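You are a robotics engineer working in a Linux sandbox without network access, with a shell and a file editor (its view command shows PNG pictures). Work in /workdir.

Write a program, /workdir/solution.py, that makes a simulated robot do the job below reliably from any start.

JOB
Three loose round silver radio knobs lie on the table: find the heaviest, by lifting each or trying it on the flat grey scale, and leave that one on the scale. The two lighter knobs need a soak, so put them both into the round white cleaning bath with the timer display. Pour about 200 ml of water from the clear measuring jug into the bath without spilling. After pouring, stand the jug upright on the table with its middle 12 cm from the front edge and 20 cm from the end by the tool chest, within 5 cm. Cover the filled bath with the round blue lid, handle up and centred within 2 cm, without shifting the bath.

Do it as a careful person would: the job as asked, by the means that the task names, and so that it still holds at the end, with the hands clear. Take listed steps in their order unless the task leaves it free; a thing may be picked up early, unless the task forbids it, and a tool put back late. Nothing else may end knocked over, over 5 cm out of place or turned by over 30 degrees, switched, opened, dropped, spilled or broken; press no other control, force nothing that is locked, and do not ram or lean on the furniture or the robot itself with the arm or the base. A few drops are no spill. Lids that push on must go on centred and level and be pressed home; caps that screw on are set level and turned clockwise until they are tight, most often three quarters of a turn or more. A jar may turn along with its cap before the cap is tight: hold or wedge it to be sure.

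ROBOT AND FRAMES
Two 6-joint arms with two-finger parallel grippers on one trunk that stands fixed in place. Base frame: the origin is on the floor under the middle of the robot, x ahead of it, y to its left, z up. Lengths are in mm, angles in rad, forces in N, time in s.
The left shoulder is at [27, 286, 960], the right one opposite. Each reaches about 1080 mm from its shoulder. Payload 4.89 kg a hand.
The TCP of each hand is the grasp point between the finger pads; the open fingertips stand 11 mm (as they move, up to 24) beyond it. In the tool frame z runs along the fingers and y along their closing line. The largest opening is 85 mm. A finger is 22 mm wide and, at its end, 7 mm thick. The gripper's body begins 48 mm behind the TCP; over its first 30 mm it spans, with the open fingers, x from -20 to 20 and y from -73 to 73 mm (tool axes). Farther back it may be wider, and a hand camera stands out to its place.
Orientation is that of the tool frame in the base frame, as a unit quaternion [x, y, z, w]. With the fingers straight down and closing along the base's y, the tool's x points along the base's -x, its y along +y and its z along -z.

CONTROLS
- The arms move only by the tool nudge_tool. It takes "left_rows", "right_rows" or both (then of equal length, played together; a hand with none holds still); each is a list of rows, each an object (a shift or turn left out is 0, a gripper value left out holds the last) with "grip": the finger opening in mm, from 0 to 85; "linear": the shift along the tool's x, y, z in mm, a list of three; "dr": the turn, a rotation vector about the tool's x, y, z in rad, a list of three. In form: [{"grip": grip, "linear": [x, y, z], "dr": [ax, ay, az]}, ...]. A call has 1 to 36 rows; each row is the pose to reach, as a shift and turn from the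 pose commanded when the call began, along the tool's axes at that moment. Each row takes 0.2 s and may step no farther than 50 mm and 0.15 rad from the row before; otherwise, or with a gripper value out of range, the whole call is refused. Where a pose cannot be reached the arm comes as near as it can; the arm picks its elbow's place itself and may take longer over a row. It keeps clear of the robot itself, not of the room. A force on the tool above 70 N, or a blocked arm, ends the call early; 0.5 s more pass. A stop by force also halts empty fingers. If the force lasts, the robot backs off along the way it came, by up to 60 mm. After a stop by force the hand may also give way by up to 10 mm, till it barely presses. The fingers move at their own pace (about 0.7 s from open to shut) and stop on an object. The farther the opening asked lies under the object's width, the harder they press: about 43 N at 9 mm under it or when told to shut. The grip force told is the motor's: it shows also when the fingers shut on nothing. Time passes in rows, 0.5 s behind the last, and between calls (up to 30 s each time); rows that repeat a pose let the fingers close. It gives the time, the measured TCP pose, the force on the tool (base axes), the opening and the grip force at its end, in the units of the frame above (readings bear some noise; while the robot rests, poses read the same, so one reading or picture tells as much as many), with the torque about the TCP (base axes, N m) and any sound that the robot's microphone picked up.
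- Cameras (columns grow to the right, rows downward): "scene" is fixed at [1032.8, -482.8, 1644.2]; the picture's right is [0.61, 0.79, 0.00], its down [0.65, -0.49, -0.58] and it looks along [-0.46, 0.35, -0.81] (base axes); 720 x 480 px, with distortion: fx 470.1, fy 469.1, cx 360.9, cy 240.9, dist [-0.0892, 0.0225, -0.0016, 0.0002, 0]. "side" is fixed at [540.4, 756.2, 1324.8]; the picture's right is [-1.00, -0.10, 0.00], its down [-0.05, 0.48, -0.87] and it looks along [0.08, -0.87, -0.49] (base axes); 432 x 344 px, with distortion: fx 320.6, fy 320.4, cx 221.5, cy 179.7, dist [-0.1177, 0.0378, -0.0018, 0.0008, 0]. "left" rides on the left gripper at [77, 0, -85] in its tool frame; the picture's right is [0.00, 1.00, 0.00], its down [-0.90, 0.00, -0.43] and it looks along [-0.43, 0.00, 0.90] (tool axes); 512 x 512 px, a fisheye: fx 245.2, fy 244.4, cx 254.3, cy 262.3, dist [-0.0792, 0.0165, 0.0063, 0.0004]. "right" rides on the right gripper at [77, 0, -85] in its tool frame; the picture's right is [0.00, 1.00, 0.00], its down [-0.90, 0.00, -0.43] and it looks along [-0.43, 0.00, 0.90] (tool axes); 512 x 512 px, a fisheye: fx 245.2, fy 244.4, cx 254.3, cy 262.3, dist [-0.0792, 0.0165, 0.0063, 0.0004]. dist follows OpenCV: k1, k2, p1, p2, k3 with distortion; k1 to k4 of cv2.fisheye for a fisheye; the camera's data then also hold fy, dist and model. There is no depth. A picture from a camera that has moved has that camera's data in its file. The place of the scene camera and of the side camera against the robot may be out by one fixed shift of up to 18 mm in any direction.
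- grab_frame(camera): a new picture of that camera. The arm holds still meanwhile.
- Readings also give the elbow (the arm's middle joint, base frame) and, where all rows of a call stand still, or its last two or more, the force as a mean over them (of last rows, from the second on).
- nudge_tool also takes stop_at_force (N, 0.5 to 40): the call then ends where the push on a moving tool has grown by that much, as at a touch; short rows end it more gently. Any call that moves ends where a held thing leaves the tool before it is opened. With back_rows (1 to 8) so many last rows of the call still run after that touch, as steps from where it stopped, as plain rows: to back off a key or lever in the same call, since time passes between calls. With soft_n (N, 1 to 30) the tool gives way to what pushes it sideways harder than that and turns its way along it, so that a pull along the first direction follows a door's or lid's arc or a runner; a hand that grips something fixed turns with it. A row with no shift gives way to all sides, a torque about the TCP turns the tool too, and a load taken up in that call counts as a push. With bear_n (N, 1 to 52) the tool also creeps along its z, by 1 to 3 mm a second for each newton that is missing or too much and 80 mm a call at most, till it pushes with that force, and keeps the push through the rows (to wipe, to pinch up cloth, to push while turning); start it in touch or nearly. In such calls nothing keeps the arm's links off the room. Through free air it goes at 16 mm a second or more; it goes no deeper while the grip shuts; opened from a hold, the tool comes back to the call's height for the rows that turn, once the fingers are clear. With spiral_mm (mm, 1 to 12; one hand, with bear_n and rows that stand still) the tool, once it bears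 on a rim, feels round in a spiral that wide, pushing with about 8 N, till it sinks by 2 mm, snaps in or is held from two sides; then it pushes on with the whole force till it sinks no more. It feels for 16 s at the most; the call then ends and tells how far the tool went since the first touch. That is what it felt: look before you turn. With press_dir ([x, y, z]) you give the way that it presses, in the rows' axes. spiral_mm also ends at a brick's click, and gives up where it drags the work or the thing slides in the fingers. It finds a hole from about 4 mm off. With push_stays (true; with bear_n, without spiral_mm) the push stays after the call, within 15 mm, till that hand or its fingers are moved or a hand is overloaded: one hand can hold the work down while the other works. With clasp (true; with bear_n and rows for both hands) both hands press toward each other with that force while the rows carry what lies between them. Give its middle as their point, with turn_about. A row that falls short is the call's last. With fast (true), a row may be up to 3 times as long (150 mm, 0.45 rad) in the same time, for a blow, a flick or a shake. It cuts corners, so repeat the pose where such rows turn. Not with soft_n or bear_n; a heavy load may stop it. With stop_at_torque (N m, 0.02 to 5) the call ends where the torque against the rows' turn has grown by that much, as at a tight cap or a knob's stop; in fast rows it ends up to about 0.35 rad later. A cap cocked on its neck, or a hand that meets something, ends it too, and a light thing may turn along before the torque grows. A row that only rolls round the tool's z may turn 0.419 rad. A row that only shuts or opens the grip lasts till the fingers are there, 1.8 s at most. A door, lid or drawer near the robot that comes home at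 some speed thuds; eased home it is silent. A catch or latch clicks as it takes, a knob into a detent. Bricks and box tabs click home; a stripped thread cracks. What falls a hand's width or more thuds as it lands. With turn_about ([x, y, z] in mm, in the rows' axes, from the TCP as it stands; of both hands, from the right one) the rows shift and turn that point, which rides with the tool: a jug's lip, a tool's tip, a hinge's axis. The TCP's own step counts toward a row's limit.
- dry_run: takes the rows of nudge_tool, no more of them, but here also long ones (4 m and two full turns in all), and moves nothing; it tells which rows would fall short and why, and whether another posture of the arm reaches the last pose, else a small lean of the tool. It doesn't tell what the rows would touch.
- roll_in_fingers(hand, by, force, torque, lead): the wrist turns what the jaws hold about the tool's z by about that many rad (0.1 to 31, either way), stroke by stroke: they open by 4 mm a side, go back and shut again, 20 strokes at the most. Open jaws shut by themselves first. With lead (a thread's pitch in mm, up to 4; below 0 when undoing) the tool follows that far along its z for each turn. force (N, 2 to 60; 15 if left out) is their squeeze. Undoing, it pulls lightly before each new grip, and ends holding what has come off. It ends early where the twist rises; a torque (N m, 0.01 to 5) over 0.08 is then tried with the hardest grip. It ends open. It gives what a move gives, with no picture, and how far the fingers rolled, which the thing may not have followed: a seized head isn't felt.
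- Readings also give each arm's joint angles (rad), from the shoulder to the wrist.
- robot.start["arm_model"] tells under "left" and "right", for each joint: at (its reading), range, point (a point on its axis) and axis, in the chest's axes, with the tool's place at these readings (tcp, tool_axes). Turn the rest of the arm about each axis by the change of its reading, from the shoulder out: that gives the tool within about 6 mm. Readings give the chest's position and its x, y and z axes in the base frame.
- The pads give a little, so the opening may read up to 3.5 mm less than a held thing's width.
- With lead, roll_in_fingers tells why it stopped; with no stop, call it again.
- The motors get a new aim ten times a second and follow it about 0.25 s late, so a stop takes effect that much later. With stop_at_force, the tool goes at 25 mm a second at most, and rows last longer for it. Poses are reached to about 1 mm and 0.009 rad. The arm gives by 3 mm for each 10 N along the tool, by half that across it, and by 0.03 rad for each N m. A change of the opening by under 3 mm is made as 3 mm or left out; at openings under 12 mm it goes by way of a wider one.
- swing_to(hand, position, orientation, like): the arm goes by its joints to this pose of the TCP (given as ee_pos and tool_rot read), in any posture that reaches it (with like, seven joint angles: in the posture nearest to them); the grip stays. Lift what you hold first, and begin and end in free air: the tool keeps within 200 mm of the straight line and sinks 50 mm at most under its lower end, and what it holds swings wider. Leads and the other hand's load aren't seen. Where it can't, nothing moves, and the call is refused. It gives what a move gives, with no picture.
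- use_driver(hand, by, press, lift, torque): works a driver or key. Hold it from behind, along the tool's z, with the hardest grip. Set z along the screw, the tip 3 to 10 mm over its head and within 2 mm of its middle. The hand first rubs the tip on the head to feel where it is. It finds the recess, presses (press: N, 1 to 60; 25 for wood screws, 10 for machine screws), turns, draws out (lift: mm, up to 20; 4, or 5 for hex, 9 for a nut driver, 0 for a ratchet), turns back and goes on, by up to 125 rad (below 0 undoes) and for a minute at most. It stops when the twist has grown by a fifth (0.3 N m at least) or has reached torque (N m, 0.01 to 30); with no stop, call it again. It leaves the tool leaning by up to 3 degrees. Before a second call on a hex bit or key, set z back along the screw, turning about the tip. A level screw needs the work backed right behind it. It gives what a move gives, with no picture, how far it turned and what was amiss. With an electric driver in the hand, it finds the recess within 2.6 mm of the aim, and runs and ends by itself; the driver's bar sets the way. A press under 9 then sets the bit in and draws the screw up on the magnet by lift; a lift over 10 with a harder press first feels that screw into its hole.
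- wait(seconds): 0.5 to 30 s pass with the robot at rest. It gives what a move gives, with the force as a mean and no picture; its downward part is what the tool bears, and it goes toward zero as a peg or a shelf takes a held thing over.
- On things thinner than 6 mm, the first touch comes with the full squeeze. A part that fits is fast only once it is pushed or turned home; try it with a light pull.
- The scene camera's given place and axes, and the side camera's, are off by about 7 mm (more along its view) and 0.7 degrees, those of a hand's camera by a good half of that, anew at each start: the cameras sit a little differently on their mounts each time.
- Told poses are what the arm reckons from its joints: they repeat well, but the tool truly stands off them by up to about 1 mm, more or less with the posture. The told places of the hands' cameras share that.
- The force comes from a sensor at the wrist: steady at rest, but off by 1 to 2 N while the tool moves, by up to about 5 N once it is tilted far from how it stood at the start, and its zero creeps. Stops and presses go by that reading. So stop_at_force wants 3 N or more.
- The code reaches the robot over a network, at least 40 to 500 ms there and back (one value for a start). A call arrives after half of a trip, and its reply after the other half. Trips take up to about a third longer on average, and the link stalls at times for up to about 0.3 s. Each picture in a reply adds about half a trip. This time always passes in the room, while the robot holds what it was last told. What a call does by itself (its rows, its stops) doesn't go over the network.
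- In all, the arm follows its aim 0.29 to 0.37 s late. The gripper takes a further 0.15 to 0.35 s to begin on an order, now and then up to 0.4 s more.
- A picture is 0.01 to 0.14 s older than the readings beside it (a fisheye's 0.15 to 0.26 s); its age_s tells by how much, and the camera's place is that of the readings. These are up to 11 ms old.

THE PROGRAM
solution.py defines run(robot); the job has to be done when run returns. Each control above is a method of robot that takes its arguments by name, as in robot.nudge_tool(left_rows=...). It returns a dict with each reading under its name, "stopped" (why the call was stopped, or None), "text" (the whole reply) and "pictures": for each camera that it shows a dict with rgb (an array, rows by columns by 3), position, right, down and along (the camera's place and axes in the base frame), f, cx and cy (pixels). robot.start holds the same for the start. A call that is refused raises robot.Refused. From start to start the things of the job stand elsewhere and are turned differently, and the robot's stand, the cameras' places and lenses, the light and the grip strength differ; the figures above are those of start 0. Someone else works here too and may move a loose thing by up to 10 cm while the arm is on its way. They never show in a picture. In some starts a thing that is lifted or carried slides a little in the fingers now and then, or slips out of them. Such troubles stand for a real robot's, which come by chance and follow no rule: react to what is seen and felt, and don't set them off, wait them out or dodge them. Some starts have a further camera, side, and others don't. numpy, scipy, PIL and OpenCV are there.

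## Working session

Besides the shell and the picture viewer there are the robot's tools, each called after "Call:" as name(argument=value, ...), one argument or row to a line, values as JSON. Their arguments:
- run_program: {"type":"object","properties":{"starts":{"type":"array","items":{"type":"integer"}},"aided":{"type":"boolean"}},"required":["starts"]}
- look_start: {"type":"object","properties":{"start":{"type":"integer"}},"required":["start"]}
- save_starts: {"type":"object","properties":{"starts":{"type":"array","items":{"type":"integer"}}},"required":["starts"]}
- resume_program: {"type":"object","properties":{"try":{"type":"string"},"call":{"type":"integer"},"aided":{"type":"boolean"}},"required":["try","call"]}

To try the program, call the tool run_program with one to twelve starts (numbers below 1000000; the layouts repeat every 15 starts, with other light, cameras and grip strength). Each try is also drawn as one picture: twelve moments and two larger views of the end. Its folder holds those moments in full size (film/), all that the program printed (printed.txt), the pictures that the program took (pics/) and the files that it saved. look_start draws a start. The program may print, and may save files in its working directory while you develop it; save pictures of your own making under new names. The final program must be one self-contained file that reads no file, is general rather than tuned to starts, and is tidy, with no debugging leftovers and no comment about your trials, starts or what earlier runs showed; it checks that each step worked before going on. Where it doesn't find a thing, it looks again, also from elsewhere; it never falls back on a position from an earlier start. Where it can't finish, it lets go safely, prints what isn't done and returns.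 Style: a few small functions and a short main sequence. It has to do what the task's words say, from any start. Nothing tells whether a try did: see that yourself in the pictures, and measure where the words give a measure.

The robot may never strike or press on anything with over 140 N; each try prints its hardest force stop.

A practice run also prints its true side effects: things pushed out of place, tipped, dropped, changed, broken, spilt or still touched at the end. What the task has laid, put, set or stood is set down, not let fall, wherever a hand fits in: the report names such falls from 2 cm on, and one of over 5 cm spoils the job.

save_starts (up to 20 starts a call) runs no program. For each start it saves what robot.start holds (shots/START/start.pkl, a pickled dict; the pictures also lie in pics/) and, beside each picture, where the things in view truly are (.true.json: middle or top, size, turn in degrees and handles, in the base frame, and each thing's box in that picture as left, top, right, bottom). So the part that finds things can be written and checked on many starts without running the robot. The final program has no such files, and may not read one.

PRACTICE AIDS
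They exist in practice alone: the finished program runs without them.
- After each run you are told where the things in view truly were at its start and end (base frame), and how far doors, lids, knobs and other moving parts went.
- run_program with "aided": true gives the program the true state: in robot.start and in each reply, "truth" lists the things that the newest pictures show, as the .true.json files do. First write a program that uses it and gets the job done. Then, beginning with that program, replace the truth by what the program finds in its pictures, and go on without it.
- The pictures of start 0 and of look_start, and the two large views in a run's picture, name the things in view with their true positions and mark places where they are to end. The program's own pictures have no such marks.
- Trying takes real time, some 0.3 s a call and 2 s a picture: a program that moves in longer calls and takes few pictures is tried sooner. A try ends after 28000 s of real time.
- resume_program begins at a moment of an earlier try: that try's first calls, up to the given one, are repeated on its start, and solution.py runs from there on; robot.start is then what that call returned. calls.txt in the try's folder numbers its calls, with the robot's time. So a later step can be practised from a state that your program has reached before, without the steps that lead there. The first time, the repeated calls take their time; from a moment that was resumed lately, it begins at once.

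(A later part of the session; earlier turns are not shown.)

```bash
cd /workdir; wc dev/main.py; sed -n 1,380p dev/main.py
```

```text
  872  4614 39967 dev/main.py
"""Weigh three knobs, soak the two lighter ones in 200 ml of water, stand the jug aside and cover the bath.

The right hand does the work and finds everything with its own camera.
Lengths are in mm in the base frame; a "place" is an (x, y) pair.
"""
from contextlib import suppress
from dataclasses import dataclass
from functools import wraps

import cv2
import numpy as np
from scipy.optimize import brentq, least_squares
from scipy.spatial.transform import Rotation

# The robot
DOWN = Rotation.from_quat([0, 1, 0, 0])
ARM_BASE = np.array([60.0, -420.0])
LEFT_REST = np.array([430.0, 520.0, 1150.0])
CAMERA = np.array([77.0, 0.0, -85.0])
CAMERA_AXES = np.array([[0, 1, 0], [-0.9026, 0, -0.4305], [-0.4305, 0, 0.9026]])
FINGERTIPS = 25  # TCP height at which the nearly shut fingers just clear a surface

# The things
TABLE = 740.0
TRAVEL = TABLE + 185  # TCP height at which the hand clears all things
PAN = TABLE + 18
PAN_FROM_DISPLAY = np.array([102.0, 0.0])
KNOB_RADII = (14.5, 20.5)
BATH_RIM, BATH_FLOOR, BATH_RADIUS = TABLE + 120, TABLE + 55, 67.7
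LID_EDGE, LID_GRIP, LID_RADIUS, LID_SEAT = 6.5, 43, 79.2, BATH_RIM - 5
JUG_GRIP = np.array([78.0, 0.0, 112.0])  # jug frame: from the middle of its foot, x toward the handle
JUG_FOOT = 50.3
JUG_SPOUT = np.array([-70.0, 0.0, 143.0])
JUG_OUTLINE = [((63, -10.5), (88, -10.5), 136), ((63, 10.5), (88, 10.5), 136), ((93, -6), (93, 6), 136),
               ((-68, -10), (-52, -32), 144), ((-68, 10), (-52, 32), 144)]  # handle and spout: from, to, height
GLYPHS = {  # the ink of the scale's characters, in seven rows of five
    "0": "27772 66166 84048 84048 84048 66276 27872", "1": "26820 54820 02820 02820 02820 12831 77877",
    "2": "26773 54156 00066 01572 16720 57211 78777", "3": "37772 54166 00265 02772 10157 75158 37773",
    "4": "00581 02782 06382 35182 74484 55585 00181", "5": "57563 64000 66541 55476 00048 53167 47772",
    "6": "16773 56143 74331 77476 74048 66157 16773", "7": "67787 11166 00282 01750 03810 06700 07500",
    "8": "26672 65066 56275 37673 74057 75157 37773", "9": "37761 75166 84047 67477 13347 34165 37761",
    "g": "38657 75048 83038 85048 38668 22047 37673"}

# The job
WATER = 200.0
SPOUT_PATH = [(35, 0, 105), (45, 0, 74), (50, 5, 60), (60, 15, 40), (70, 20, 28)]  # tilt, past the middle, over the rim
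JUG_GOAL = np.array([120.0, 200.0])  # from the corner of the front edge and the end by the tool chest


class Trouble(Exception):
    """A step did not go as it should."""


# ---------------------------------------------------------------- geometry

def at(place, height):
    place = np.asarray(place, float)
    return np.concatenate([place, np.full_like(place[..., :1], height)], -1)


def apart(a, b):
    return np.linalg.norm(np.subtract(a, b), axis=-1)


def heading(angle):
    return np.stack([np.cos(angle), np.sin(angle)], -1)


def bearing(place):
    """The direction in which the arm reaches out to a place."""
    return np.arctan2(place[1] - ARM_BASE[1], place[0] - ARM_BASE[0])


def grid(span, step):
    ticks = np.arange(-(span // step), span // step + 1) * step
    return np.dstack(np.meshgrid(ticks, ticks, indexing="ij"))


def turned(yaw):
    return Rotation.from_rotvec([0, 0, yaw])


def pointing_down(position, yaw):
    """Fingers down, leaning outward just enough for the arm to reach the position."""
    reach = 904 - (position[2] - TABLE) ** 2 / 1400
    lean = max(0, apart(position[:2], ARM_BASE) - reach) / 260
    return Rotation.from_rotvec(at(lean * heading(bearing(position) - np.pi / 2), 0)) * turned(yaw) * DOWN


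def jug_radius(height):
    return 48.27 + 0.057 * height


def volume_below(level):
    """Millilitres in the upright jug."""
    return np.pi * np.mean(jug_radius(np.linspace(3, level)) ** 2) * (level - 3) / 1000


def tilt_keeping(volume):
    """The tilt at which just so many millilitres stay behind the jug's lip."""
    heights = np.arange(3.5, 145)
    radii = jug_radius(heights)

    def kept(tilt):
        cut = np.clip(((145 - heights) / np.tan(tilt) - 64) / radii, -1, 1)
        return np.sum(radii ** 2 * (np.arccos(-cut) + cut * np.sqrt(1 - cut ** 2))) / 1000
    return brentq(lambda tilt: kept(tilt) - max(volume, 1), 0.01, 1.56)


# ---------------------------------------------------------------- seeing

class View:
    """A picture of the hand's camera that can be read at points of the room."""

    def __init__(self, picture, opening, mount):
        self.picture, self.opening = picture, opening
        self.position, self.axes = self.pose(mount)

    def pose(self, mount):
        """The camera's position and axes, given its shift and turn on its mount."""
        axes = np.array([self.picture[name] for name in ("right", "down", "along")], float)
        return self.picture["position"] + mount[:3] @ axes, Rotation.from_rotvec(mount[3:]).as_matrix() @ axes

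    def colours(self, points):
        """Log colours seen at the points; NaN outside the picture and behind the gripper."""
        lens = self.picture
        rays = (points - self.position) @ self.axes.T
        spread = np.hypot(rays[..., 0], rays[..., 1]) + 1e-9
        angle = np.arctan2(spread, rays[..., 2])
        gain = angle * np.polyval([*lens["dist"][::-1], 1], angle ** 2) / spread
        columns = np.float32(lens["cx"] + lens["f"] * gain * rays[..., 0])
        rows = np.float32(lens["cy"] + lens["fy"] * gain * rays[..., 1])
        seen = cv2.remap(np.float32(lens["rgb"]), columns, rows, cv2.INTER_LINEAR)
        rays = rays @ CAMERA_AXES
        passing = CAMERA + rays * 64 / np.maximum(-rays[..., :1], 1e-9)
        aside, depth = abs(passing[..., 1]) - self.opening / 2, passing[..., 2]
        gripper = (depth < 27) & (aside > -6 - self.opening / 8) & (aside < 45 - depth) | (depth < -40)
        seen[gripper | (angle > 1.09)] = np.nan
        return np.log(seen + 10)

    def plan(self, centre, height, span, step):
        """The places and colours of a level square, as if seen from straight above."""
        places = centre + grid(span, step)
        return places, self.colours(at(places, height))


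def correlate(image, kernel):
    return cv2.filter2D(np.float32(image), -1, np.float32(kernel), borderType=cv2.BORDER_CONSTANT)


def ring_mean(image, inner, outer):
    band = np.clip((outer - inner + 1) / 2 - abs(apart(grid(outer, 1), 0) - (inner + outer) / 2), 0, 1)
    return correlate(image, band / band.sum())


def peaks(places, scores, least, gap=25):
    """The best scoring places, best first."""
    while scores.max() > least:
        place = places.reshape(-1, 2)[scores.argmax()]
        yield place
        scores = np.where(apart(places, place) < gap, 0, scores)


def round_edges(shade, radius, orders):
    """How well the edges around each pixel form a circle: odd orders want it darker inside, even ones don't care."""
    along_x, along_y = np.nan_to_num(np.gradient(cv2.GaussianBlur(shade, (5, 5), 1)))
    slope, direction = np.hypot(along_x, along_y), np.arctan2(along_y, along_x)
    edge = slope ** 2 / (cv2.dilate(slope, np.ones((5, 5))) ** 2 + 0.012 ** 2)
    offset = grid(radius + 2, 1) @ [1, 1j]
    line = np.maximum(1.5 - abs(abs(offset) - radius), 0)
    return sum(correlate(edge * wave(order * direction), line * wave(order * np.angle(offset)))
               for order in orders for wave in (np.cos, np.sin)) / line.sum() / len(orders)


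def circle_scores(view, height, radius, bluish):
    """How well a level circle shows at each place: a bluish disc, or else any round edge of light and dark."""
    places, colours = view.plan(view.position[:2], height, 400, 2)
    tone, orders = ([2, -2, 0.0], (1, 3)) if bluish else ([0.5, 0.5, 0], (2, 4))
    return places, round_edges(colours @ tone, radius / 2, orders)


def knob_scores(view, floor, span, radius):
    """How well a knob shows at each place: a light disc with a thin dark outline and nothing around it."""
    places, colours = view.plan(view.position[:2], floor + 14, span, 1)
    grey = cv2.GaussianBlur(np.nan_to_num(colours.mean(-1)), (5, 5), 0.7)
    dips = cv2.morphologyEx(grey, cv2.MORPH_BLACKHAT, cv2.getStructuringElement(cv2.MORPH_ELLIPSE, (9, 9)))
    outline = np.tanh((dips / 0.055) ** 2)
    dark = grey < np.percentile(grey, 80) - 0.8
    return places, (ring_mean(outline, radius - 3, radius) + round_edges(-colours.mean(-1), radius - 3, (1, 3))
                    - ring_mean(dark, 0, radius - 3) / 2 - ring_mean(outline + (grey < 1) / 2, radius + 5, radius + 12)) / 2


def display_scores(view, near, span):
    """How well the scale's display shows at each place: a small green oblong on a plain ground."""
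    places, colours = view.plan(near, PAN, span, 1)
    green = cv2.blur(np.nan_to_num(colours @ [-0.5, 1, -0.5]), (3, 3))
    green = np.tanh((cv2.morphologyEx(green, cv2.MORPH_TOPHAT, np.ones((41, 41))) / 0.07) ** 2)
    inside = np.pad(np.ones((23, 57)), 10)
    return places, correlate(green, inside / inside.sum() - (1 - inside) / (1 - inside).sum())


def trace_circle(view, centre, height, radius, play):
    """Fits a level circle that is dark inside. Gives its centre, radius, the share seen and the edge points."""
    ways = heading(np.radians(np.arange(0, 360, 3)))
    circle = np.array([*centre, radius])
    for slack in (play, play / 2, min(play / 3, 3)):
        radii = circle[2] + np.arange(-slack, slack, 0.2)
        red = np.exp(view.colours(at(circle[:2] + ways[:, None] * radii[:, None], height))[..., 0])
        slope = np.gradient(cv2.GaussianBlur(red, (15, 1), 3), axis=1)
        seen = ~np.isnan(slope).any(1)
        points = circle[:2] + ways[seen] * radii[slope[seen].argmax(1), None]
        if len(points) < 30:
            return centre, radius, 0, points
        fit = least_squares(lambda c: apart(points, c[:2]) - c[2], circle, loss="cauchy", f_scale=slack / 8)
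        circle = fit.x
    points = points[abs(fit.fun) < 1]
    return circle[:2], circle[2], len(points) / len(ways), points


def read_display(view, near):
    """The place of the scale's display and the grams on it, or None if it shows no clear number."""
    place = next(peaks(*display_scores(view, near, 90), 0.3), near)
    grey = np.exp(np.nan_to_num(view.colours(at(place - grid(27, 0.25)[64:-66], PAN))[..., 1]))
    black, white = np.percentile(grey, [2, 60])
    ink = np.clip((white - grey) / (white - black + 1), 0, 1)
    text = ""
    for left, top, width, height, _ in sorted(cv2.connectedComponentsWithStats(np.uint8(ink > 0.5))[2][1:].tolist()):
        if height > 35 and width > 15:
            for glyph in np.array_split(ink[top:top + height, left:left + width], max(1, round(width / height / 0.75)), 1):
                cells = cv2.resize(glyph, (5, 7), interpolation=cv2.INTER_AREA).ravel()
                match, letter = max((np.corrcoef(cells, list(map(int, rows.replace(" ", ""))))[0, 1], letter)
                                    for letter, rows in GLYPHS.items())
                text += letter if match > 0.7 else "?"
    return (place, int(text[:-1])) if text[:-1].isdigit() and text[-1] == "g" else None


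def table_corner(view):
    """Where the front edge meets the table's right end: the corner of the lightest quadrant."""
    places, colours = view.plan(view.position[:2], TABLE, 440, 2)
    grey = colours.mean(-1)
    dark, light = np.nanpercentile(grey, [20, 85])
    votes = np.nan_to_num(np.sign(grey - (dark + 2 * light) / 3) + 0.65)
    corner = places.reshape(-1, 2)[np.flip(np.flip(votes).cumsum(0).cumsum(1)).argmax()] - 5
    beyond = view.colours(at(corner + [[[-25, 200], [200, -25]]], TABLE))
    return None if np.isnan(beyond).any() else corner


def handle_direction(views, centre):
    """The direction of the jug's handle, or None if no turn of its outline stands out in the views."""
    angles = np.radians(np.arange(-180, 180))
    scores = 0
    for start, end, height in JUG_OUTLINE:
        start, end = complex(*start), complex(*end)
        strip = np.linspace(start, end, 24)[:, None] + np.linspace(-2j, 2j, 9) * (end - start) / abs(end - start)
        strip = np.exp(1j * angles)[:, None] * strip.ravel()
        points = at(centre + np.dstack([strip.real, strip.imag]), TABLE + height)
        grey = np.hstack([view.colours(points).mean(-1) for view in views]).reshape(360, -1, 4, 9).mean(2)
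        steps = np.median(np.nan_to_num(grey[..., 2:] - grey[..., :-2]), axis=1)
        scores = scores + np.log1p(6 * np.tanh(np.sqrt(steps ** 2 @ np.hanning(9)[1:-1]) / 0.12))
    best = angles[scores.argmax()]
    log('handle', round(np.degrees(best)), round(scores.max(), 1), round(scores[np.cos(angles - best) < 0.98].max(), 1))  #DEV
    return best if scores.max() > scores[np.cos(angles - best) < 0.98].max() + 0.8 else None


def jug_droop(view, position, jug):
    """How far the held jug has tipped forward in the fingers, from where the outline of its foot shows."""
    camera = jug.inv().apply(view.position - position) + JUG_GRIP
    ways = heading(np.arctan2(camera[1], camera[0]) + np.radians(np.arange(-64, 64, 2)))
    radii = np.arange(24, 80, 0.25)
    grey = view.colours(position + (at(ways[:, None] * radii[:, None], 0) - JUG_GRIP) @ jug.as_matrix().T).mean(-1)
    edges = np.tanh(abs(np.nan_to_num(np.gradient(cv2.GaussianBlur(grey, (7, 3), 1.5), axis=1))) / 0.008)
    outermost = edges - 0.7 * np.roll(cv2.blur(edges, (9, 1)), -12, axis=1)
    shifts = grid(9, 0.25).reshape(-1, 2) + [9, 0]
    along = shifts @ ways.T
    outline = along + np.sqrt(JUG_FOOT ** 2 - apart(shifts, 0)[:, None] ** 2 + along ** 2)
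    scores = outermost[np.arange(len(ways)), np.searchsorted(radii, outline)].mean(1)
    log('droop', shifts[scores.argmax()], scores.max().round(2))  #DEV
    return np.clip((shifts[scores.argmax(), 0] - 1) / 160, 0.012, 0.09)


def fit_mount(sightings, lid):
    """The camera's shift and turn on its mount that make all sightings of the lid's edge one circle."""
    height = TABLE + LID_EDGE

    def misfit(unknown):
        errors = [unknown[:6] / [10, 10, 10, 0.016, 0.016, 0.016]]
        for view, points in sightings:
            position, axes = view.pose(unknown[:6])
            rays = (at(points, height) - view.position) @ view.axes.T @ axes
            edge = position + rays * (height - position[2]) / rays[:, 2:]
            errors.append(apart(edge[:, :2], unknown[6:]) - LID_RADIUS)
        return np.concatenate(errors)
    fit = least_squares(misfit, [0] * 6 + [*lid], loss="soft_l1", f_scale=0.3, x_scale="jac")
    log('mount', fit.x[:3].round(1), np.degrees(fit.x[3:6]).round(2), np.percentile(abs(fit.fun), 85).round(2))  #DEV
    if np.percentile(abs(fit.fun), 85) > 1.5:
        raise Trouble("the views of the lid do not agree")
    return fit.x[:6], fit.x[6:]


# ---------------------------------------------------------------- moving

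class Hand:
    def __init__(self, robot, side):
        self.robot, self.side = robot, side
        self.mount = np.zeros(6)
        self.taken_at = None  # the pose at which the held thing was picked up
        self.read(robot.start)

    def read(self, reply):
        self.position = np.array(reply[f"{self.side}_ee_pos"], float)
        self.rotation = Rotation.from_quat(reply[f"{self.side}_tool_rot"])
        self.opening = reply[f"{self.side}_gripper_width"]

    def play(self, rows, **options):
        """Plays the rows; tells whether a touch that was asked for ended them."""
        try:
            reply = self.robot.nudge_tool(**{f"{self.side}_rows": rows}, **options)
        except self.robot.Refused as refusal:
            raise Trouble(refusal) from refusal
        self.read(reply)
        stopped = reply["stopped"] or ""
        if self.taken_at and ("left the tool" in stopped or self.opening < 3):
            self.taken_at = None
            raise Trouble("the held thing slipped out")
        if stopped and not options:
            raise Trouble(stopped)
        return bool(stopped)

    def move(self, position, rotation=None, speed=150, spin=0.45, **options):
        """Eases along a straight line (mm/s, rad/s), never turning the wrist past its back."""
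        rotation = self.rotation if rotation is None else rotation
        first, last = (np.r_[p, (r * DOWN).as_rotvec()] for p, r in ((self.position, self.rotation), (position, rotation)))
        count = int(max(apart(first[:3], last[:3]) / speed, apart(first[3:], last[3:]) / spin) / 0.2) + 1
        shares = np.minimum(np.arange(1, count + 2) / count, 1)
        poses = first + np.outer(shares if options else (1 - np.cos(np.pi * shares)) / 2, last - first)
        for chunk in np.array_split(poses, len(poses) // 36 + 1):
            back = self.rotation.inv()
            rows = [{"linear": back.apply(pose[:3] - self.position).tolist(),
                     "dr": (back * Rotation.from_rotvec(pose[3:]) * DOWN).as_rotvec().tolist()} for pose in chunk]
            if self.play(rows, **options):
                return True
        if apart(self.position, position) > 8:
            raise Trouble(f"the hand fell short of {np.round(position)}")
        return False

    def grip(self, opening):
        if opening:
            self.taken_at = None
        self.play([{"grip": float(min(opening, 85))}])

    def rise(self, height=TRAVEL, speed=120):
        if self.position[2] < height - 10:
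            self.move(at(self.position[:2], height), speed=speed)

    def lower(self, position):
        """Goes straight down until it touches something. Gives how far short of the position that was."""
        if not self.move(position + [0, 0, 20], speed=25, stop_at_force=5):
            self.move(position, speed=12, stop_at_force=5)
        return self.position[2] - position[2]

    def reach(self, position, rotation, opening):
        """Puts the open fingers around a thing from above. Tells whether they got there without a touch."""
        self.move(at(position[:2], max(TRAVEL, position[2] + 40)), rotation)
        self.grip(opening)
        touched = self.lower(position) > 3
        if touched:
            self.move(self.position + [0, 0, 4])
        return not touched

    def take(self, least, most):
        """Shuts the fingers on a thing whose width is known within bounds."""
        opening = self.opening
        self.grip(0)
        width = self.opening
        if not least < width < most:
            self.grip(opening)
            raise Trouble(f"the fingers shut to {width:.0f} mm")
        self.taken_at = (self.position, self.rotation)

    def let_go(self):
```

```bash
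cd /workdir; sed -n 381,800p dev/main.py
```

```text
        """Puts what the hand holds back where it was taken, and clears the table."""
        if self.taken_at:
            position, rotation = self.taken_at
            height = max(position[2] + 145, TRAVEL)
            self.rise(height)
            self.move(at(position[:2], height), rotation, speed=80, spin=0.3)
            self.lower(position)
            self.grip(self.opening + 15)
        self.rise()

    def view(self):
        return View(self.robot.grab_frame(camera=self.side)["pictures"][self.side], self.opening, self.mount)

    def look_down_on(self, place, height=TRAVEL + 85, yaw=0.0):
        """A view with the camera straight above a place; far out, the hand stays beside the camera."""
        if apart(place, ARM_BASE) > 810:
            yaw = bearing(place) + np.pi / 2
        self.rise()
        camera = at(place, height)
        rotation = pointing_down(camera - (turned(yaw) * DOWN).apply(CAMERA), yaw)
        self.move(camera - rotation.apply(CAMERA + self.mount[:3] @ CAMERA_AXES), rotation)
        if not self.taken_at and self.opening < 80:
            self.grip(85)
        return self.view()


def retried(step):
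    """Gives a step four tries, and puts back what the hand holds between them."""
    @wraps(step)
    def trying(bench, *arguments):
        for _ in range(3):
            try:
                return step(bench, *arguments)
            except Trouble as trouble:
                print(f"{step.__name__}: {trouble}; trying again")
                bench.hand.let_go()
        return step(bench, *arguments)
    return trying


# ---------------------------------------------------------------- finding

@dataclass(eq=False)
class Knob:
    place: np.ndarray = None
    radius: float = None
    view: View = None  # the last one from straight above
    home: tuple = None  # the place on the table and the hand's turn at which it was picked up
    grams: int = None


class Bench:
    """Where the things were last seen, and the ways to find each of them."""
    LOOKOUTS = [((130, 130), 0), ((150, 450), 0), ((330, 330), 0), ((480, 200), 1.6), ((300, 60), 1.2), ((370, 500), -1.2)]

    def __init__(self, hand):
        self.hand = hand
        self.corner = self.lid = self.lid_floor = self.display = self.bath = self.jug = self.level = self.handle = None
        self.knobs = []

    def search(self, name, last, suggest, inspect):
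        """Inspects the last known place and the one under the hand, then what several lookouts suggest."""
        near = self.hand.position[:2]
        if last is not None and (inspect(last) or apart(near, last) > 100 and inspect(near)):
            return
        for place, yaw in sorted(self.LOOKOUTS, key=lambda lookout: apart(self.corner + lookout[0], near)):
            view = self.hand.look_down_on(self.corner + place, TABLE + 370, yaw)
            suggested = [spot for spot in suggest(view) if self.may_hold(name, spot)]
            log('suggest', name, place, [(s - self.corner).round().tolist() for s in suggested])  #DEV
            if any(inspect(spot) for spot in suggested[:3]):
                return
        raise Trouble(f"the {name} is nowhere to be seen")

    def may_hold(self, name, place):
        """Whether a place is on the table and within reach, and the thing sought there is not a part of the lid."""
        on_lid = name != "lid" and apart(place, self.lid) < 35
        return min(place - self.corner) > 5 and apart(place, ARM_BASE) < 980 and not on_lid

    def floor(self, place):
        """The height of what a knob at the place would lie on."""
        if apart(place, self.bath) < BATH_RADIUS:
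            return BATH_FLOOR
        return PAN if all(abs(place - self.display - [84, 0]) < [110, 85]) else TABLE

    def find_corner(self):
        for place in ([480, -200], [380, -320], [560, -80]):
            self.corner = table_corner(self.hand.look_down_on(place, TABLE + 440))
            if self.corner is not None:
                return
        raise Trouble("the table's corner is nowhere to be seen")

    def find_lid(self):
        """Finds the lid; from straight above, its size also tells the height at which it lies."""
        def inspect(place):
            for _ in range(3):
                view = self.hand.look_down_on(place, TABLE + 290)
                maps = {floor: circle_scores(view, floor + LID_EDGE, LID_RADIUS, bluish=True) for floor in TABLE + np.arange(-16, 136, 8)}
                floor = max(maps, key=lambda floor: maps[floor][1].max())
                centre = next(peaks(*maps[floor], 0.41), None)
                if centre is None:
                    return False
                centre, radius, share, _ = trace_circle(view, centre, floor + LID_EDGE, LID_RADIUS, 8)
                floor += (view.position[2] - floor - LID_EDGE) * (1 - LID_RADIUS / radius)
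                log('lid', centre.round(1), round(floor, 1), round(share, 2), round(max(m[1].max() for m in maps.values()), 2))  #DEV
                if share > 0.5 and apart(centre, place) < 25:
                    self.lid, self.lid_floor = centre, floor
                    return True
                if not self.may_hold("lid", centre):
                    return False
                place = centre
        self.search("lid", self.lid, lambda view: peaks(*circle_scores(view, TABLE + LID_EDGE, LID_RADIUS, bluish=True), 0.2, 60), inspect)

    @retried
    def calibrate(self):
        """Finds how the camera sits on its mount by looking at the lid from four sides."""
        self.find_lid()
        sightings = []
        for offset, height, yaw in (([20, -150], 330, 0), ([140, -90], 420, 0), ([30, 0], 270, -1.1), ([30, 0], 270, 1.1)):
            view = self.hand.look_down_on(self.lid + offset, TABLE + height, yaw)
            _, _, share, points = trace_circle(view, self.lid, TABLE + LID_EDGE, LID_RADIUS, 20)
            if share < 0.5:
                raise Trouble("the lid is not where it was")
            sightings.append((view, points))
        self.hand.mount, self.lid = fit_mount(sightings, self.lid)

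    def find_scale(self):
        def inspect(place):
            reading = read_display(self.hand.look_down_on(place), place)
            log('scale', reading)  #DEV
            if reading:
                self.display = reading[0]
                return True
        self.search("scale", self.display, lambda view: peaks(*display_scores(view, view.position[:2], 330), 0.5, 60), inspect)

    def sight_bath(self, view, near, least):
        """Takes the bath's place from a view, if that shows enough of its rim."""
        for place in peaks(*circle_scores(view, BATH_RIM, BATH_RADIUS, bluish=False), 0.3):
            centre, radius, share, _ = trace_circle(view, place, BATH_RIM, BATH_RADIUS, 7)
            log('bath', centre.round(1), round(radius, 1), round(share, 2))  #DEV
            if share > least and abs(radius - BATH_RADIUS) < 2.5 and apart(centre, near) < 120:
                self.bath = centre
                return True

    def find_bath(self):
        def inspect(place):
            return self.sight_bath(self.hand.look_down_on(place, BATH_RIM + 170), place, 0.75)
        self.search("bath", self.bath, lambda view: peaks(*circle_scores(view, BATH_RIM, BATH_RADIUS, bluish=False), 0.3), inspect)

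    def find_jug(self):
        """Finds the jug by its water: from straight above, the size of the surface also tells its level."""
        def inspect(place):
            for _ in range(3):
                view = self.hand.look_down_on(place)
                centre, radius, share, _ = trace_circle(view, place, TABLE + 50, 50, 14)
                spread = radius / (view.position[2] - TABLE - 50)
                level = brentq(lambda h: jug_radius(h) - spread * (view.position[2] - TABLE - h), -1e4, 1e4)
                log('jug', centre.round(1), round(level, 1), round(share, 2), round(volume_below(level)))  #DEV
                if share < 0.6 or not 0 < level < 100:
                    return False
                if share > 0.8 and apart(centre, place) < 5:
                    self.jug, self.level = centre, level
                    return True
                place = centre

        def suggest(view):
            maps = [circle_scores(view, TABLE + level, jug_radius(level), bluish=True) for level in range(15, 80, 9)]
            return peaks(maps[0][0], np.max([scores for _, scores in maps], 0), 0.3, 50)
        self.search("jug", self.jug, suggest, inspect)

    @retried
    def find_jug_and_handle(self):
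        self.find_jug()
        views = []
        for offset, yaw in (([0, 0], 0), ([-30, 30], 0), ([-30, -30], 0), ([30, -20], 1.6), ([-20, -30], 1.6), ([25, 25], -1.6)):
            views.append(self.hand.look_down_on(self.jug + offset, yaw=yaw))
            self.handle = handle_direction(views, self.jug) if len(views) > 2 else None
            if self.handle is not None:
                return
        raise Trouble("the jug's handle does not show")

    def knob_sightings(self, knob, view, floor, span, least):
        """The places and radii of what could be this knob, best first."""
        radii = [knob.radius] if knob.radius else KNOB_RADII
        maps = [knob_scores(view, floor, span, radius) for radius in radii]
        places, scores = maps[0][0], np.array([scores for _, scores in maps])
        if knob.radius:
            scores += 0.12 * (apart(places, knob.place) < 10)
        for place in peaks(places, scores.max(0), least):
            if self.may_hold("knob", place) and all(other is knob or apart(other.place, place) > 20 for other in self.knobs):
                if span < 200: log('knob', place.round(1), floor, scores[:, apart(places, place) < 4].max(1).round(2))  #DEV
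                yield place, radii[scores[:, apart(places, place) < 4].max(1).argmax()]

    def inspect_knob(self, knob, place):
        for _ in range(3):
            view = self.hand.look_down_on(place, self.floor(place) + 270)
            spot, radius = next(self.knob_sightings(knob, view, self.floor(place), 130, 0.42), (None, None))
            if spot is None:
                return False
            if apart(spot, place) < 20:
                knob.place, knob.radius, knob.view = spot, radius, view
                return True
            place = spot

    def find_knob(self, knob):
        def suggest(view):
            return [place for place, _ in self.knob_sightings(knob, view, TABLE, 300, 0.33 if knob.radius else 0.39)]
        self.search("knob", knob.place, suggest, lambda place: self.inspect_knob(knob, place))

    @retried
    def find_knobs(self):
        while len(self.knobs) < 3:
            knob = Knob()
            self.find_knob(knob)
            self.knobs.append(knob)
        self.knobs = [knob for knob in self.knobs[::-1] if self.inspect_knob(knob, knob.place)]
        if len(self.knobs) < 3:
            raise Trouble("a knob is not where it was")

    def tall_outline(self):
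        """Places around the jug and the bath."""
        ways = heading(np.radians(np.arange(0, 360, 10)))
        return np.vstack([self.jug + 70 * ways, self.jug + 90 * heading(self.handle) + 14 * ways, self.bath + 82 * ways])

    def low_outline(self, knob):
        """Places near a knob where other things lie."""
        places, colours = knob.view.plan(knob.place, self.floor(knob.place) + 10, 90, 2)
        red = colours[..., 0]
        taken = (red < np.nanpercentile(red, 60) - 0.5) & (apart(places, knob.place) > knob.radius + 6)
        for other in self.knobs:
            taken |= (other is not knob) & (apart(places, other.place) < other.radius)
        return places[taken]


def box_clearance(outline, place, yaw, half_size, shift=0):
    """How far the outline stays from a box around the hand, shifted toward the camera."""
    local = (outline - place) @ np.array([heading(yaw), heading(yaw + np.pi / 2)]).T + [shift, 0]
    return (abs(local) - half_size).max(1).min(initial=100)


def roomiest_yaw(place, opening, low, tall):
    """The turn of the hand that keeps its fingers off the low things, and its body and camera off the tall ones."""
    def room(yaw):
        fingers = box_clearance(low, place, yaw, (12, opening / 2 + 12))
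        body, camera = box_clearance(tall, place, yaw, (40, 70)), box_clearance(tall, place, yaw, (55, 30), 55)
        return min(fingers, 8) + min(body, camera, 20) - abs(yaw)
    return max(np.radians(np.arange(-105, 151, 15)), key=room)


# ---------------------------------------------------------------- handling

def pick_knob(bench, knob):
    """Takes a knob that has just been seen."""
    floor, opening = bench.floor(knob.place), 2 * knob.radius + 16
    yaw = roomiest_yaw(knob.place, opening, bench.low_outline(knob), bench.tall_outline())
    bench.hand.reach(at(knob.place, floor + FINGERTIPS), pointing_down(at(knob.place, TRAVEL), yaw), opening)
    bench.hand.take(15, 2 * knob.radius + 3)
    if floor == TABLE:
        knob.home = knob.place, yaw


def lay_knob(bench, knob, spots, yaw):
    """Sets the held knob down on the first of the spots that is free."""
    hand = bench.hand
    for spot in spots:
        way = np.linspace(hand.position[:2], spot, 12)
        height = TABLE + 80 if apart(way[:, None], bench.tall_outline()).min() > 115 else TRAVEL - 10
        hand.rise(height)
        hand.move(at(spot, height), pointing_down(at(spot, TRAVEL), yaw))
        if hand.lower(at(spot, bench.floor(spot) + FINGERTIPS)) < 12:
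            hand.grip(hand.opening + (8 if bench.floor(spot) == BATH_FLOOR else 16))
            knob.place = spot
            return
    raise Trouble("there is no room for the knob")


@retried
def weigh_knob(bench, knob):
    bench.find_knob(knob)
    pick_knob(bench, knob)
    lay_knob(bench, knob, [bench.display + PAN_FROM_DISPLAY], 0)
    readings = []
    for _ in range(5):
        bench.hand.robot.wait(seconds=0.5)
        readings.append((read_display(bench.hand.view(), bench.display) or (None, 0))[1])
        if readings[-1] and readings[-1] in readings[:-1]:
            knob.grams = readings[-1]
            print(f"The {2 * knob.radius:.0f} mm knob weighs {knob.grams} g")
            return
    bench.find_scale()
    raise Trouble("the scale shows no steady weight")


@retried
def return_knob(bench, knob):
    bench.find_knob(knob)
    if bench.floor(knob.place) == PAN:
        pick_knob(bench, knob)
        place, yaw = knob.home
        lay_knob(bench, knob, place + [[0, 0], [45, 0], [0, -45]], yaw)


@retried
def soak_knob(bench, knob, side):
    bench.find_knob(knob)
    if bench.floor(knob.place) != BATH_FLOOR:
        pick_knob(bench, knob)
        bench.find_bath()
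        yaw = bearing(bench.bath)
        lay_knob(bench, knob, bench.bath + np.outer([side, -side], (knob.radius + 3) * heading(yaw)), yaw)
        bench.find_knob(knob)
    if bench.floor(knob.place) != BATH_FLOOR:
        raise Trouble("the knob is not in the bath")


def jug_hold(bench):
    """The hand's turn against the jug: its fingers close along the line from spout to handle."""
    return turned(np.copysign(np.pi / 2, -bench.handle)) * DOWN


def pick_jug(bench):
    """Takes the jug with one finger inside its wall and one outside its handle, and lifts it."""
    hand = bench.hand
    bench.find_jug_and_handle()
    jug = turned(bench.handle)
    arrived = hand.reach(at(bench.jug, TABLE) + jug.apply(JUG_GRIP), jug * jug_hold(bench), 75)
    centre, _, share, _ = trace_circle(hand.view(), bench.jug, TABLE + bench.level, jug_radius(bench.level), 6)
    log('jug at grip', (centre - bench.jug).round(1), round(share, 2), arrived)  #DEV
    if not arrived or share < 0.4 or apart(centre, bench.jug) > 4:
        raise Trouble("the jug is no longer between the fingers")
    hand.take(44, 55)
    hand.rise(BATH_RIM + 25 + JUG_GRIP[2], speed=70)


@retried
def pour(bench, keep):
    """Tips the jug over the bath until so many millilitres are left in it, and rights it again."""
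    hand = bench.hand

    def tip(tilt, beyond, above, **pace):
        facing = turned(bearing(bench.bath) - 0.1)
        jug = facing * Rotation.from_rotvec([0, -tilt, 0])
        spout = at(bench.bath, BATH_RIM) + facing.apply([beyond, 0, above])
        hand.move(spout + jug.apply(JUG_GRIP - JUG_SPOUT), jug * jug_hold(bench), **pace)

    def over_bath(tilt, **pace):
        degrees, beyond, above = np.transpose(SPOUT_PATH)
        tip(tilt, np.interp(np.degrees(tilt), degrees, beyond), np.interp(np.degrees(tilt), degrees, above), **pace)

    bench.find_bath()
    pick_jug(bench)
    ready = min(0.8, tilt_keeping(volume_below(bench.level)) - 0.13)
    tip(0, -210, 168, speed=90, spin=0.4)
    bench.sight_bath(hand.view(), bench.bath, 0.5)
    note(hand, 'near')  #DEV
    tip(ready - 0.05, -35, 130, speed=70, spin=0.25)
    try:
        over_bath(ready, speed=45)
        over_bath(tilt_keeping(keep) - 0.07, spin=0.06)
        droop = jug_droop(hand.view(), hand.position, hand.rotation * jug_hold(bench).inv())
        note(hand, f'ready {np.degrees(droop):.1f}')  #DEV
        over_bath(tilt_keeping(keep) - droop, spin=0.06)
        hand.robot.wait(seconds=4)
        jug_droop(hand.view(), hand.position, hand.rotation * jug_hold(bench).inv())  #DEV
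        note(hand, f'final {np.degrees(tilt_keeping(keep)):.1f} keep {keep:.0f}')  #DEV
    finally:
        over_bath(ready, spin=0.25)
        tip(ready - 0.05, -35, 130, speed=70)
        tip(0, -210, 168, speed=80, spin=0.3)


@retried
def carry_lid(bench, place, floor):
    hand = bench.hand
    bench.find_lid()
    tall, height = bench.tall_outline(), TRAVEL + 20
    rotation = pointing_down(at(place, height), roomiest_yaw(bench.lid, 45, tall, tall))
    hand.reach(at(bench.lid, bench.lid_floor + LID_GRIP), rotation, 45)
    hand.take(15, 30)
    note(hand, 'lid held')  #DEV
    aside = (bench.lid + place) / 2 - bench.jug
    hand.rise(height)
    hand.move(at(bench.jug + aside * max(1, 230 / apart(aside, 0)), height))
    hand.move(at(place, height))
    if hand.lower(at(place, floor + LID_GRIP)) > 2 and floor == LID_SEAT:
        note(hand, 'lid touch')  #DEV
        hand.play([{}] * 3, bear_n=5, spiral_mm=4, press_dir=rotation.inv().apply([0, 0, -1]).tolist())
    hand.grip(45)
    note(hand, 'lid down')  #DEV
    bench.lid = place
    bench.find_lid()
    if apart(bench.lid, place) > 8 or abs(bench.lid_floor - floor) > 8:
        raise Trouble("the lid does not lie where it should")


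# ---------------------------------------------------------------- the steps

def survey_the_bench(bench):
    bench.find_corner()
    bench.calibrate()
    bench.find_scale()
    bench.find_bath()
    bench.find_corner()
    bench.find_jug_and_handle()
    bench.find_knobs()


def weigh_the_knobs(bench):
    bench.knobs.sort(key=lambda knob: knob.radius)
    for knob in bench.knobs:
        weigh_knob(bench, knob)
        if knob is not bench.knobs[-1] or knob.grams < max(other.grams for other in bench.knobs):
            return_knob(bench, knob)
    bench.knobs.sort(key=lambda knob: knob.grams)


def leave_the_heaviest_on_the_scale(bench):
    heaviest = bench.knobs[-1]
    bench.find_knob(heaviest)
    if bench.floor(heaviest.place) != PAN:
        weigh_knob(bench, heaviest)
```

```bash
cd /workdir; cat dev/x2.py; cat dev/hooks.py; cat dev/off.py; cat dev/ed.py; cat dev/build.sh; ls; ls runs 2>/dev/null | tail -30
```

```text
def things(r):
    t=r['truth']; return t['things'] if isinstance(t,dict) else t
def get(r,name): return next((u for u in things(r) if name in u['name']),None)
def run(robot):
    hand=Hand(robot,'right'); Hand(robot,'left').move(LEFT_REST)
    b=get(robot.start,'ultra'); bath=np.array(b['centre'][:2])+12*heading(np.radians(b['yaw']+90))
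    goal=np.array(get(robot.start,'table end')['top'][:2])+10
    for cycle,(phi,zg) in enumerate(((0.62,112),(0.52,120),(0.62,112))):
        j=get(_S['reply'],'jug'); handle=np.radians(j['yaw']); axis=np.array(j['centre'][:2])-15*heading(handle)
        side=np.copysign(1,-handle)
        grip=at(55.3*heading(-side*phi),zg)
        hold=turned(-side*phi)*Rotation.from_rotvec([0,0.057,0])*turned(side*np.pi/2)*DOWN
        def tr(tag):
            j=get(_S['reply'],'jug'); R=(hand.rotation*hold.inv())
            if j: log(cycle,tag,'w',hand.opening,'gf',_S['reply']['right_grasp_force'],'c',(R.inv().apply(j['centre']-hand.position)+grip).round().astype(int),'h',(R.inv().apply(j['handles'][0]-hand.position)+grip).round().astype(int),'tilt',j['tilt'],round(np.degrees(np.arccos(min(1,R.as_matrix()[2,2]))),1))
        ok=hand.reach(at(axis,TABLE)+turned(handle).apply(grip),turned(handle)*hold,26); tr(f'at {ok}')
        hand.grip(0); tr('shut')
        hand.rise(BATH_RIM+25+zg,speed=70); tr('up')
        def tip(tilt, beyond, above, **pace):
            facing = turned(bearing(bath) - 0.1)
            jug = facing * Rotation.from_rotvec([0, -tilt, 0])
            spout = at(bath, BATH_RIM) + facing.apply([beyond, 0, above])
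            hand.move(spout + jug.apply(grip - JUG_SPOUT), jug * hold, **pace)
        def over_bath(tilt, **pace):
            degrees, beyond, above = np.transpose(SPOUT_PATH)
            tip(tilt, np.interp(np.degrees(tilt), degrees, beyond), np.interp(np.degrees(tilt), degrees, above), **pace)
        ready=.74
        tip(0, -210, 168, speed=90, spin=0.4); tr('near')
        tip(ready - 0.05, -35, 130, speed=70, spin=0.25)
        over_bath(ready, speed=45); tr('ready')
        over_bath(np.radians(60+cycle), spin=0.06); tr('final'); hand.view()
        robot.wait(seconds=4); tr('waited')
        over_bath(ready, spin=0.25)
        tip(ready - 0.05, -35, 130, speed=70)
        tip(0, -210, 168, speed=80, spin=0.3); tr('back')
        end=turned(.15*(-1)**cycle); position=at(goal,TABLE)+end.apply(grip)
        hand.move(at(position[:2], hand.position[2]), end*hold, speed=100, spin=0.4)
        hand.lower(position); tr('down'); hand.grip(26); hand.rise()


# ---- development hooks
import pickle as _pk
_S={'t':0,'views':[],'lines':[],'reply':None}
def log(*a):
    _S['lines'].append(f"[{_S['t']:.0f} v{len(_S['views'])-1}] "+' '.join(map(str,a)))
def _tr(names):
    t=(_S['reply'] or {}).get('truth') or []
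    t=t['things'] if isinstance(t,dict) else t
    return [(u['name'],u.get('centre'),u.get('tilt')) for u in t if any(n in u['name'] for n in names)]
def note(hand,tag):
    r=_S['reply']
    log(tag,hand.position.round(1),'tilt',np.degrees(np.arccos(min(1,-hand.rotation.apply([0,0,1])[2]))).round(2),'w',hand.opening,'gf',r.get('right_grasp_force'),'f',r.get('right_ft_force'),'tq',r.get('right_wrist_torque'),_tr(['bath lid'] if 'lid' in tag else ['jug']))
class _Robot:
    def __init__(s,r): s._r=r; s.start=r.start; s.Refused=r.Refused
    def __getattr__(s,n):
        def call(**k):
            r=getattr(s._r,n)(**k)
            if n!='grab_frame':
                _S['reply']=r; _S['t']=r.get('time',_S['t'])
                if r.get('stopped'): log('STOP',r['stopped'][:90],r.get('right_ee_pos'),r.get('right_ft_force'))
                for l in r['text'].split('\n'):
                    if 'sound' in l.lower() or 'heard' in l.lower(): log('SOUND',l[:100])
            return r
        return call
_view=Hand.view
def _logged_view(self):
    v=_view(self); _S['views'].append((v.picture,self.opening,self.mount.copy(),_S['t'],self.position,self.rotation.as_quat())); return v
Hand.view=_logged_view
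_print=print
def print(*a): log('PRINT',*a); _print(*a)
_run=run
def run(robot):
    try: _run(_Robot(robot))
    finally:
        log('end'); open('log.txt','w').write('\n'.join(_S['lines'])+'\n'); _pk.dump(_S['views'],open('views.pkl','wb'))
import sys,pickle,glob; sys.path.insert(0,'/workdir/dev')
import main; from main import *
main.log=lambda *a:None
from common import truth,corner,logs,load; from lib0 import jug_of,bath_of; from mont import mont
np.set_printoptions(precision=2,suppress=True,linewidth=200)
def views(run,final=True):
    V=pickle.load(open(glob.glob(f'/workdir/runs/{run}/views.pkl')[0],'rb'))
    return [View(v[0],v[1],V[-1][2] if final else v[2]) for v in V]
def show(v,c,z,span,step):
    pl,col=v.plan(np.array(c,float),z,span,step); return np.nan_to_num(np.exp(col)-10,nan=0).clip(0,255).astype('u1')[:,:,::-1].copy()
def raw(v): return v.picture['rgb'][:,:,::-1].copy()
def fmt(c,s): return f'({c[0]:.1f},{c[1]:.1f}) {s:.2f}'
def best(pl,sc):
    i=np.unravel_index(sc.argmax(),sc.shape); return pl[i],sc[i]
def tj(n): return jug_of([t for t in truth(n%15) if 'jug' in t['name']][0])
def tb(n): return bath_of([t for t in truth(n%15) if 'ultra' in t['name']][0])
def tc(n): return corner(n%15)[:2]
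import re,ast
def notes(run,tags):
    out=[]
    for l in open(f'/workdir/runs/{run}/log.txt'):
        m=re.match(r'\[(\d+) v(\d+)\] (\w+) ',l)
        if m and m[3] in tags and ' tilt ' in l:
            t=ast.literal_eval(l[l.rindex('[(') :]) if '[(' in l else None
            out.append((m[3],int(m[2]),t and np.array(t[0][1]),t and t[0][2]))
    return out
def tviews(run):
    R=pickle.load(open(f'/workdir/runs/{run}/views.pkl','rb')); V=views(run)
    for v,r in zip(V,R): v.tcp=r[4]; v.rot=Rotation.from_quat(r[5]); v.t=r[3]
    return V
p='/workdir/dev/main.py'; s=open(p).read()
def rep(a,b,cnt=1):
    global s
    assert s.count(a)>=1,a
    s=s.replace(a,b,cnt)
def between(a,b,new):
    global s
    i=s.index(a); j=s.index(b,i) if b else len(s)
    s=s[:i]+new+s[j:]
def save(): open(p,'w').write(s)
cd /workdir
if [ "$1" = final ]; then grep -v '#DEV' dev/main.py > solution.py; else cat dev/main.py dev/hooks.py > solution.py; fi
python3 -c "import solution" && rm -rf __pycache__
dev
pics
runs
shots
solution.py
start0
006_start1
006_start3
006_start5
006_start7
006_start9
007_start1
007_start13
007_start5
008_start1
008_start10
008_start12
008_start14
008_start15
008_start17
008_start4
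008_start6
009_start0
009_start18
009_start22
009_start23
009_start24
009_start26
009_start32
010_start26
011_start22
012_start22
013_start15
013_start18
013_start22
013_start4
```

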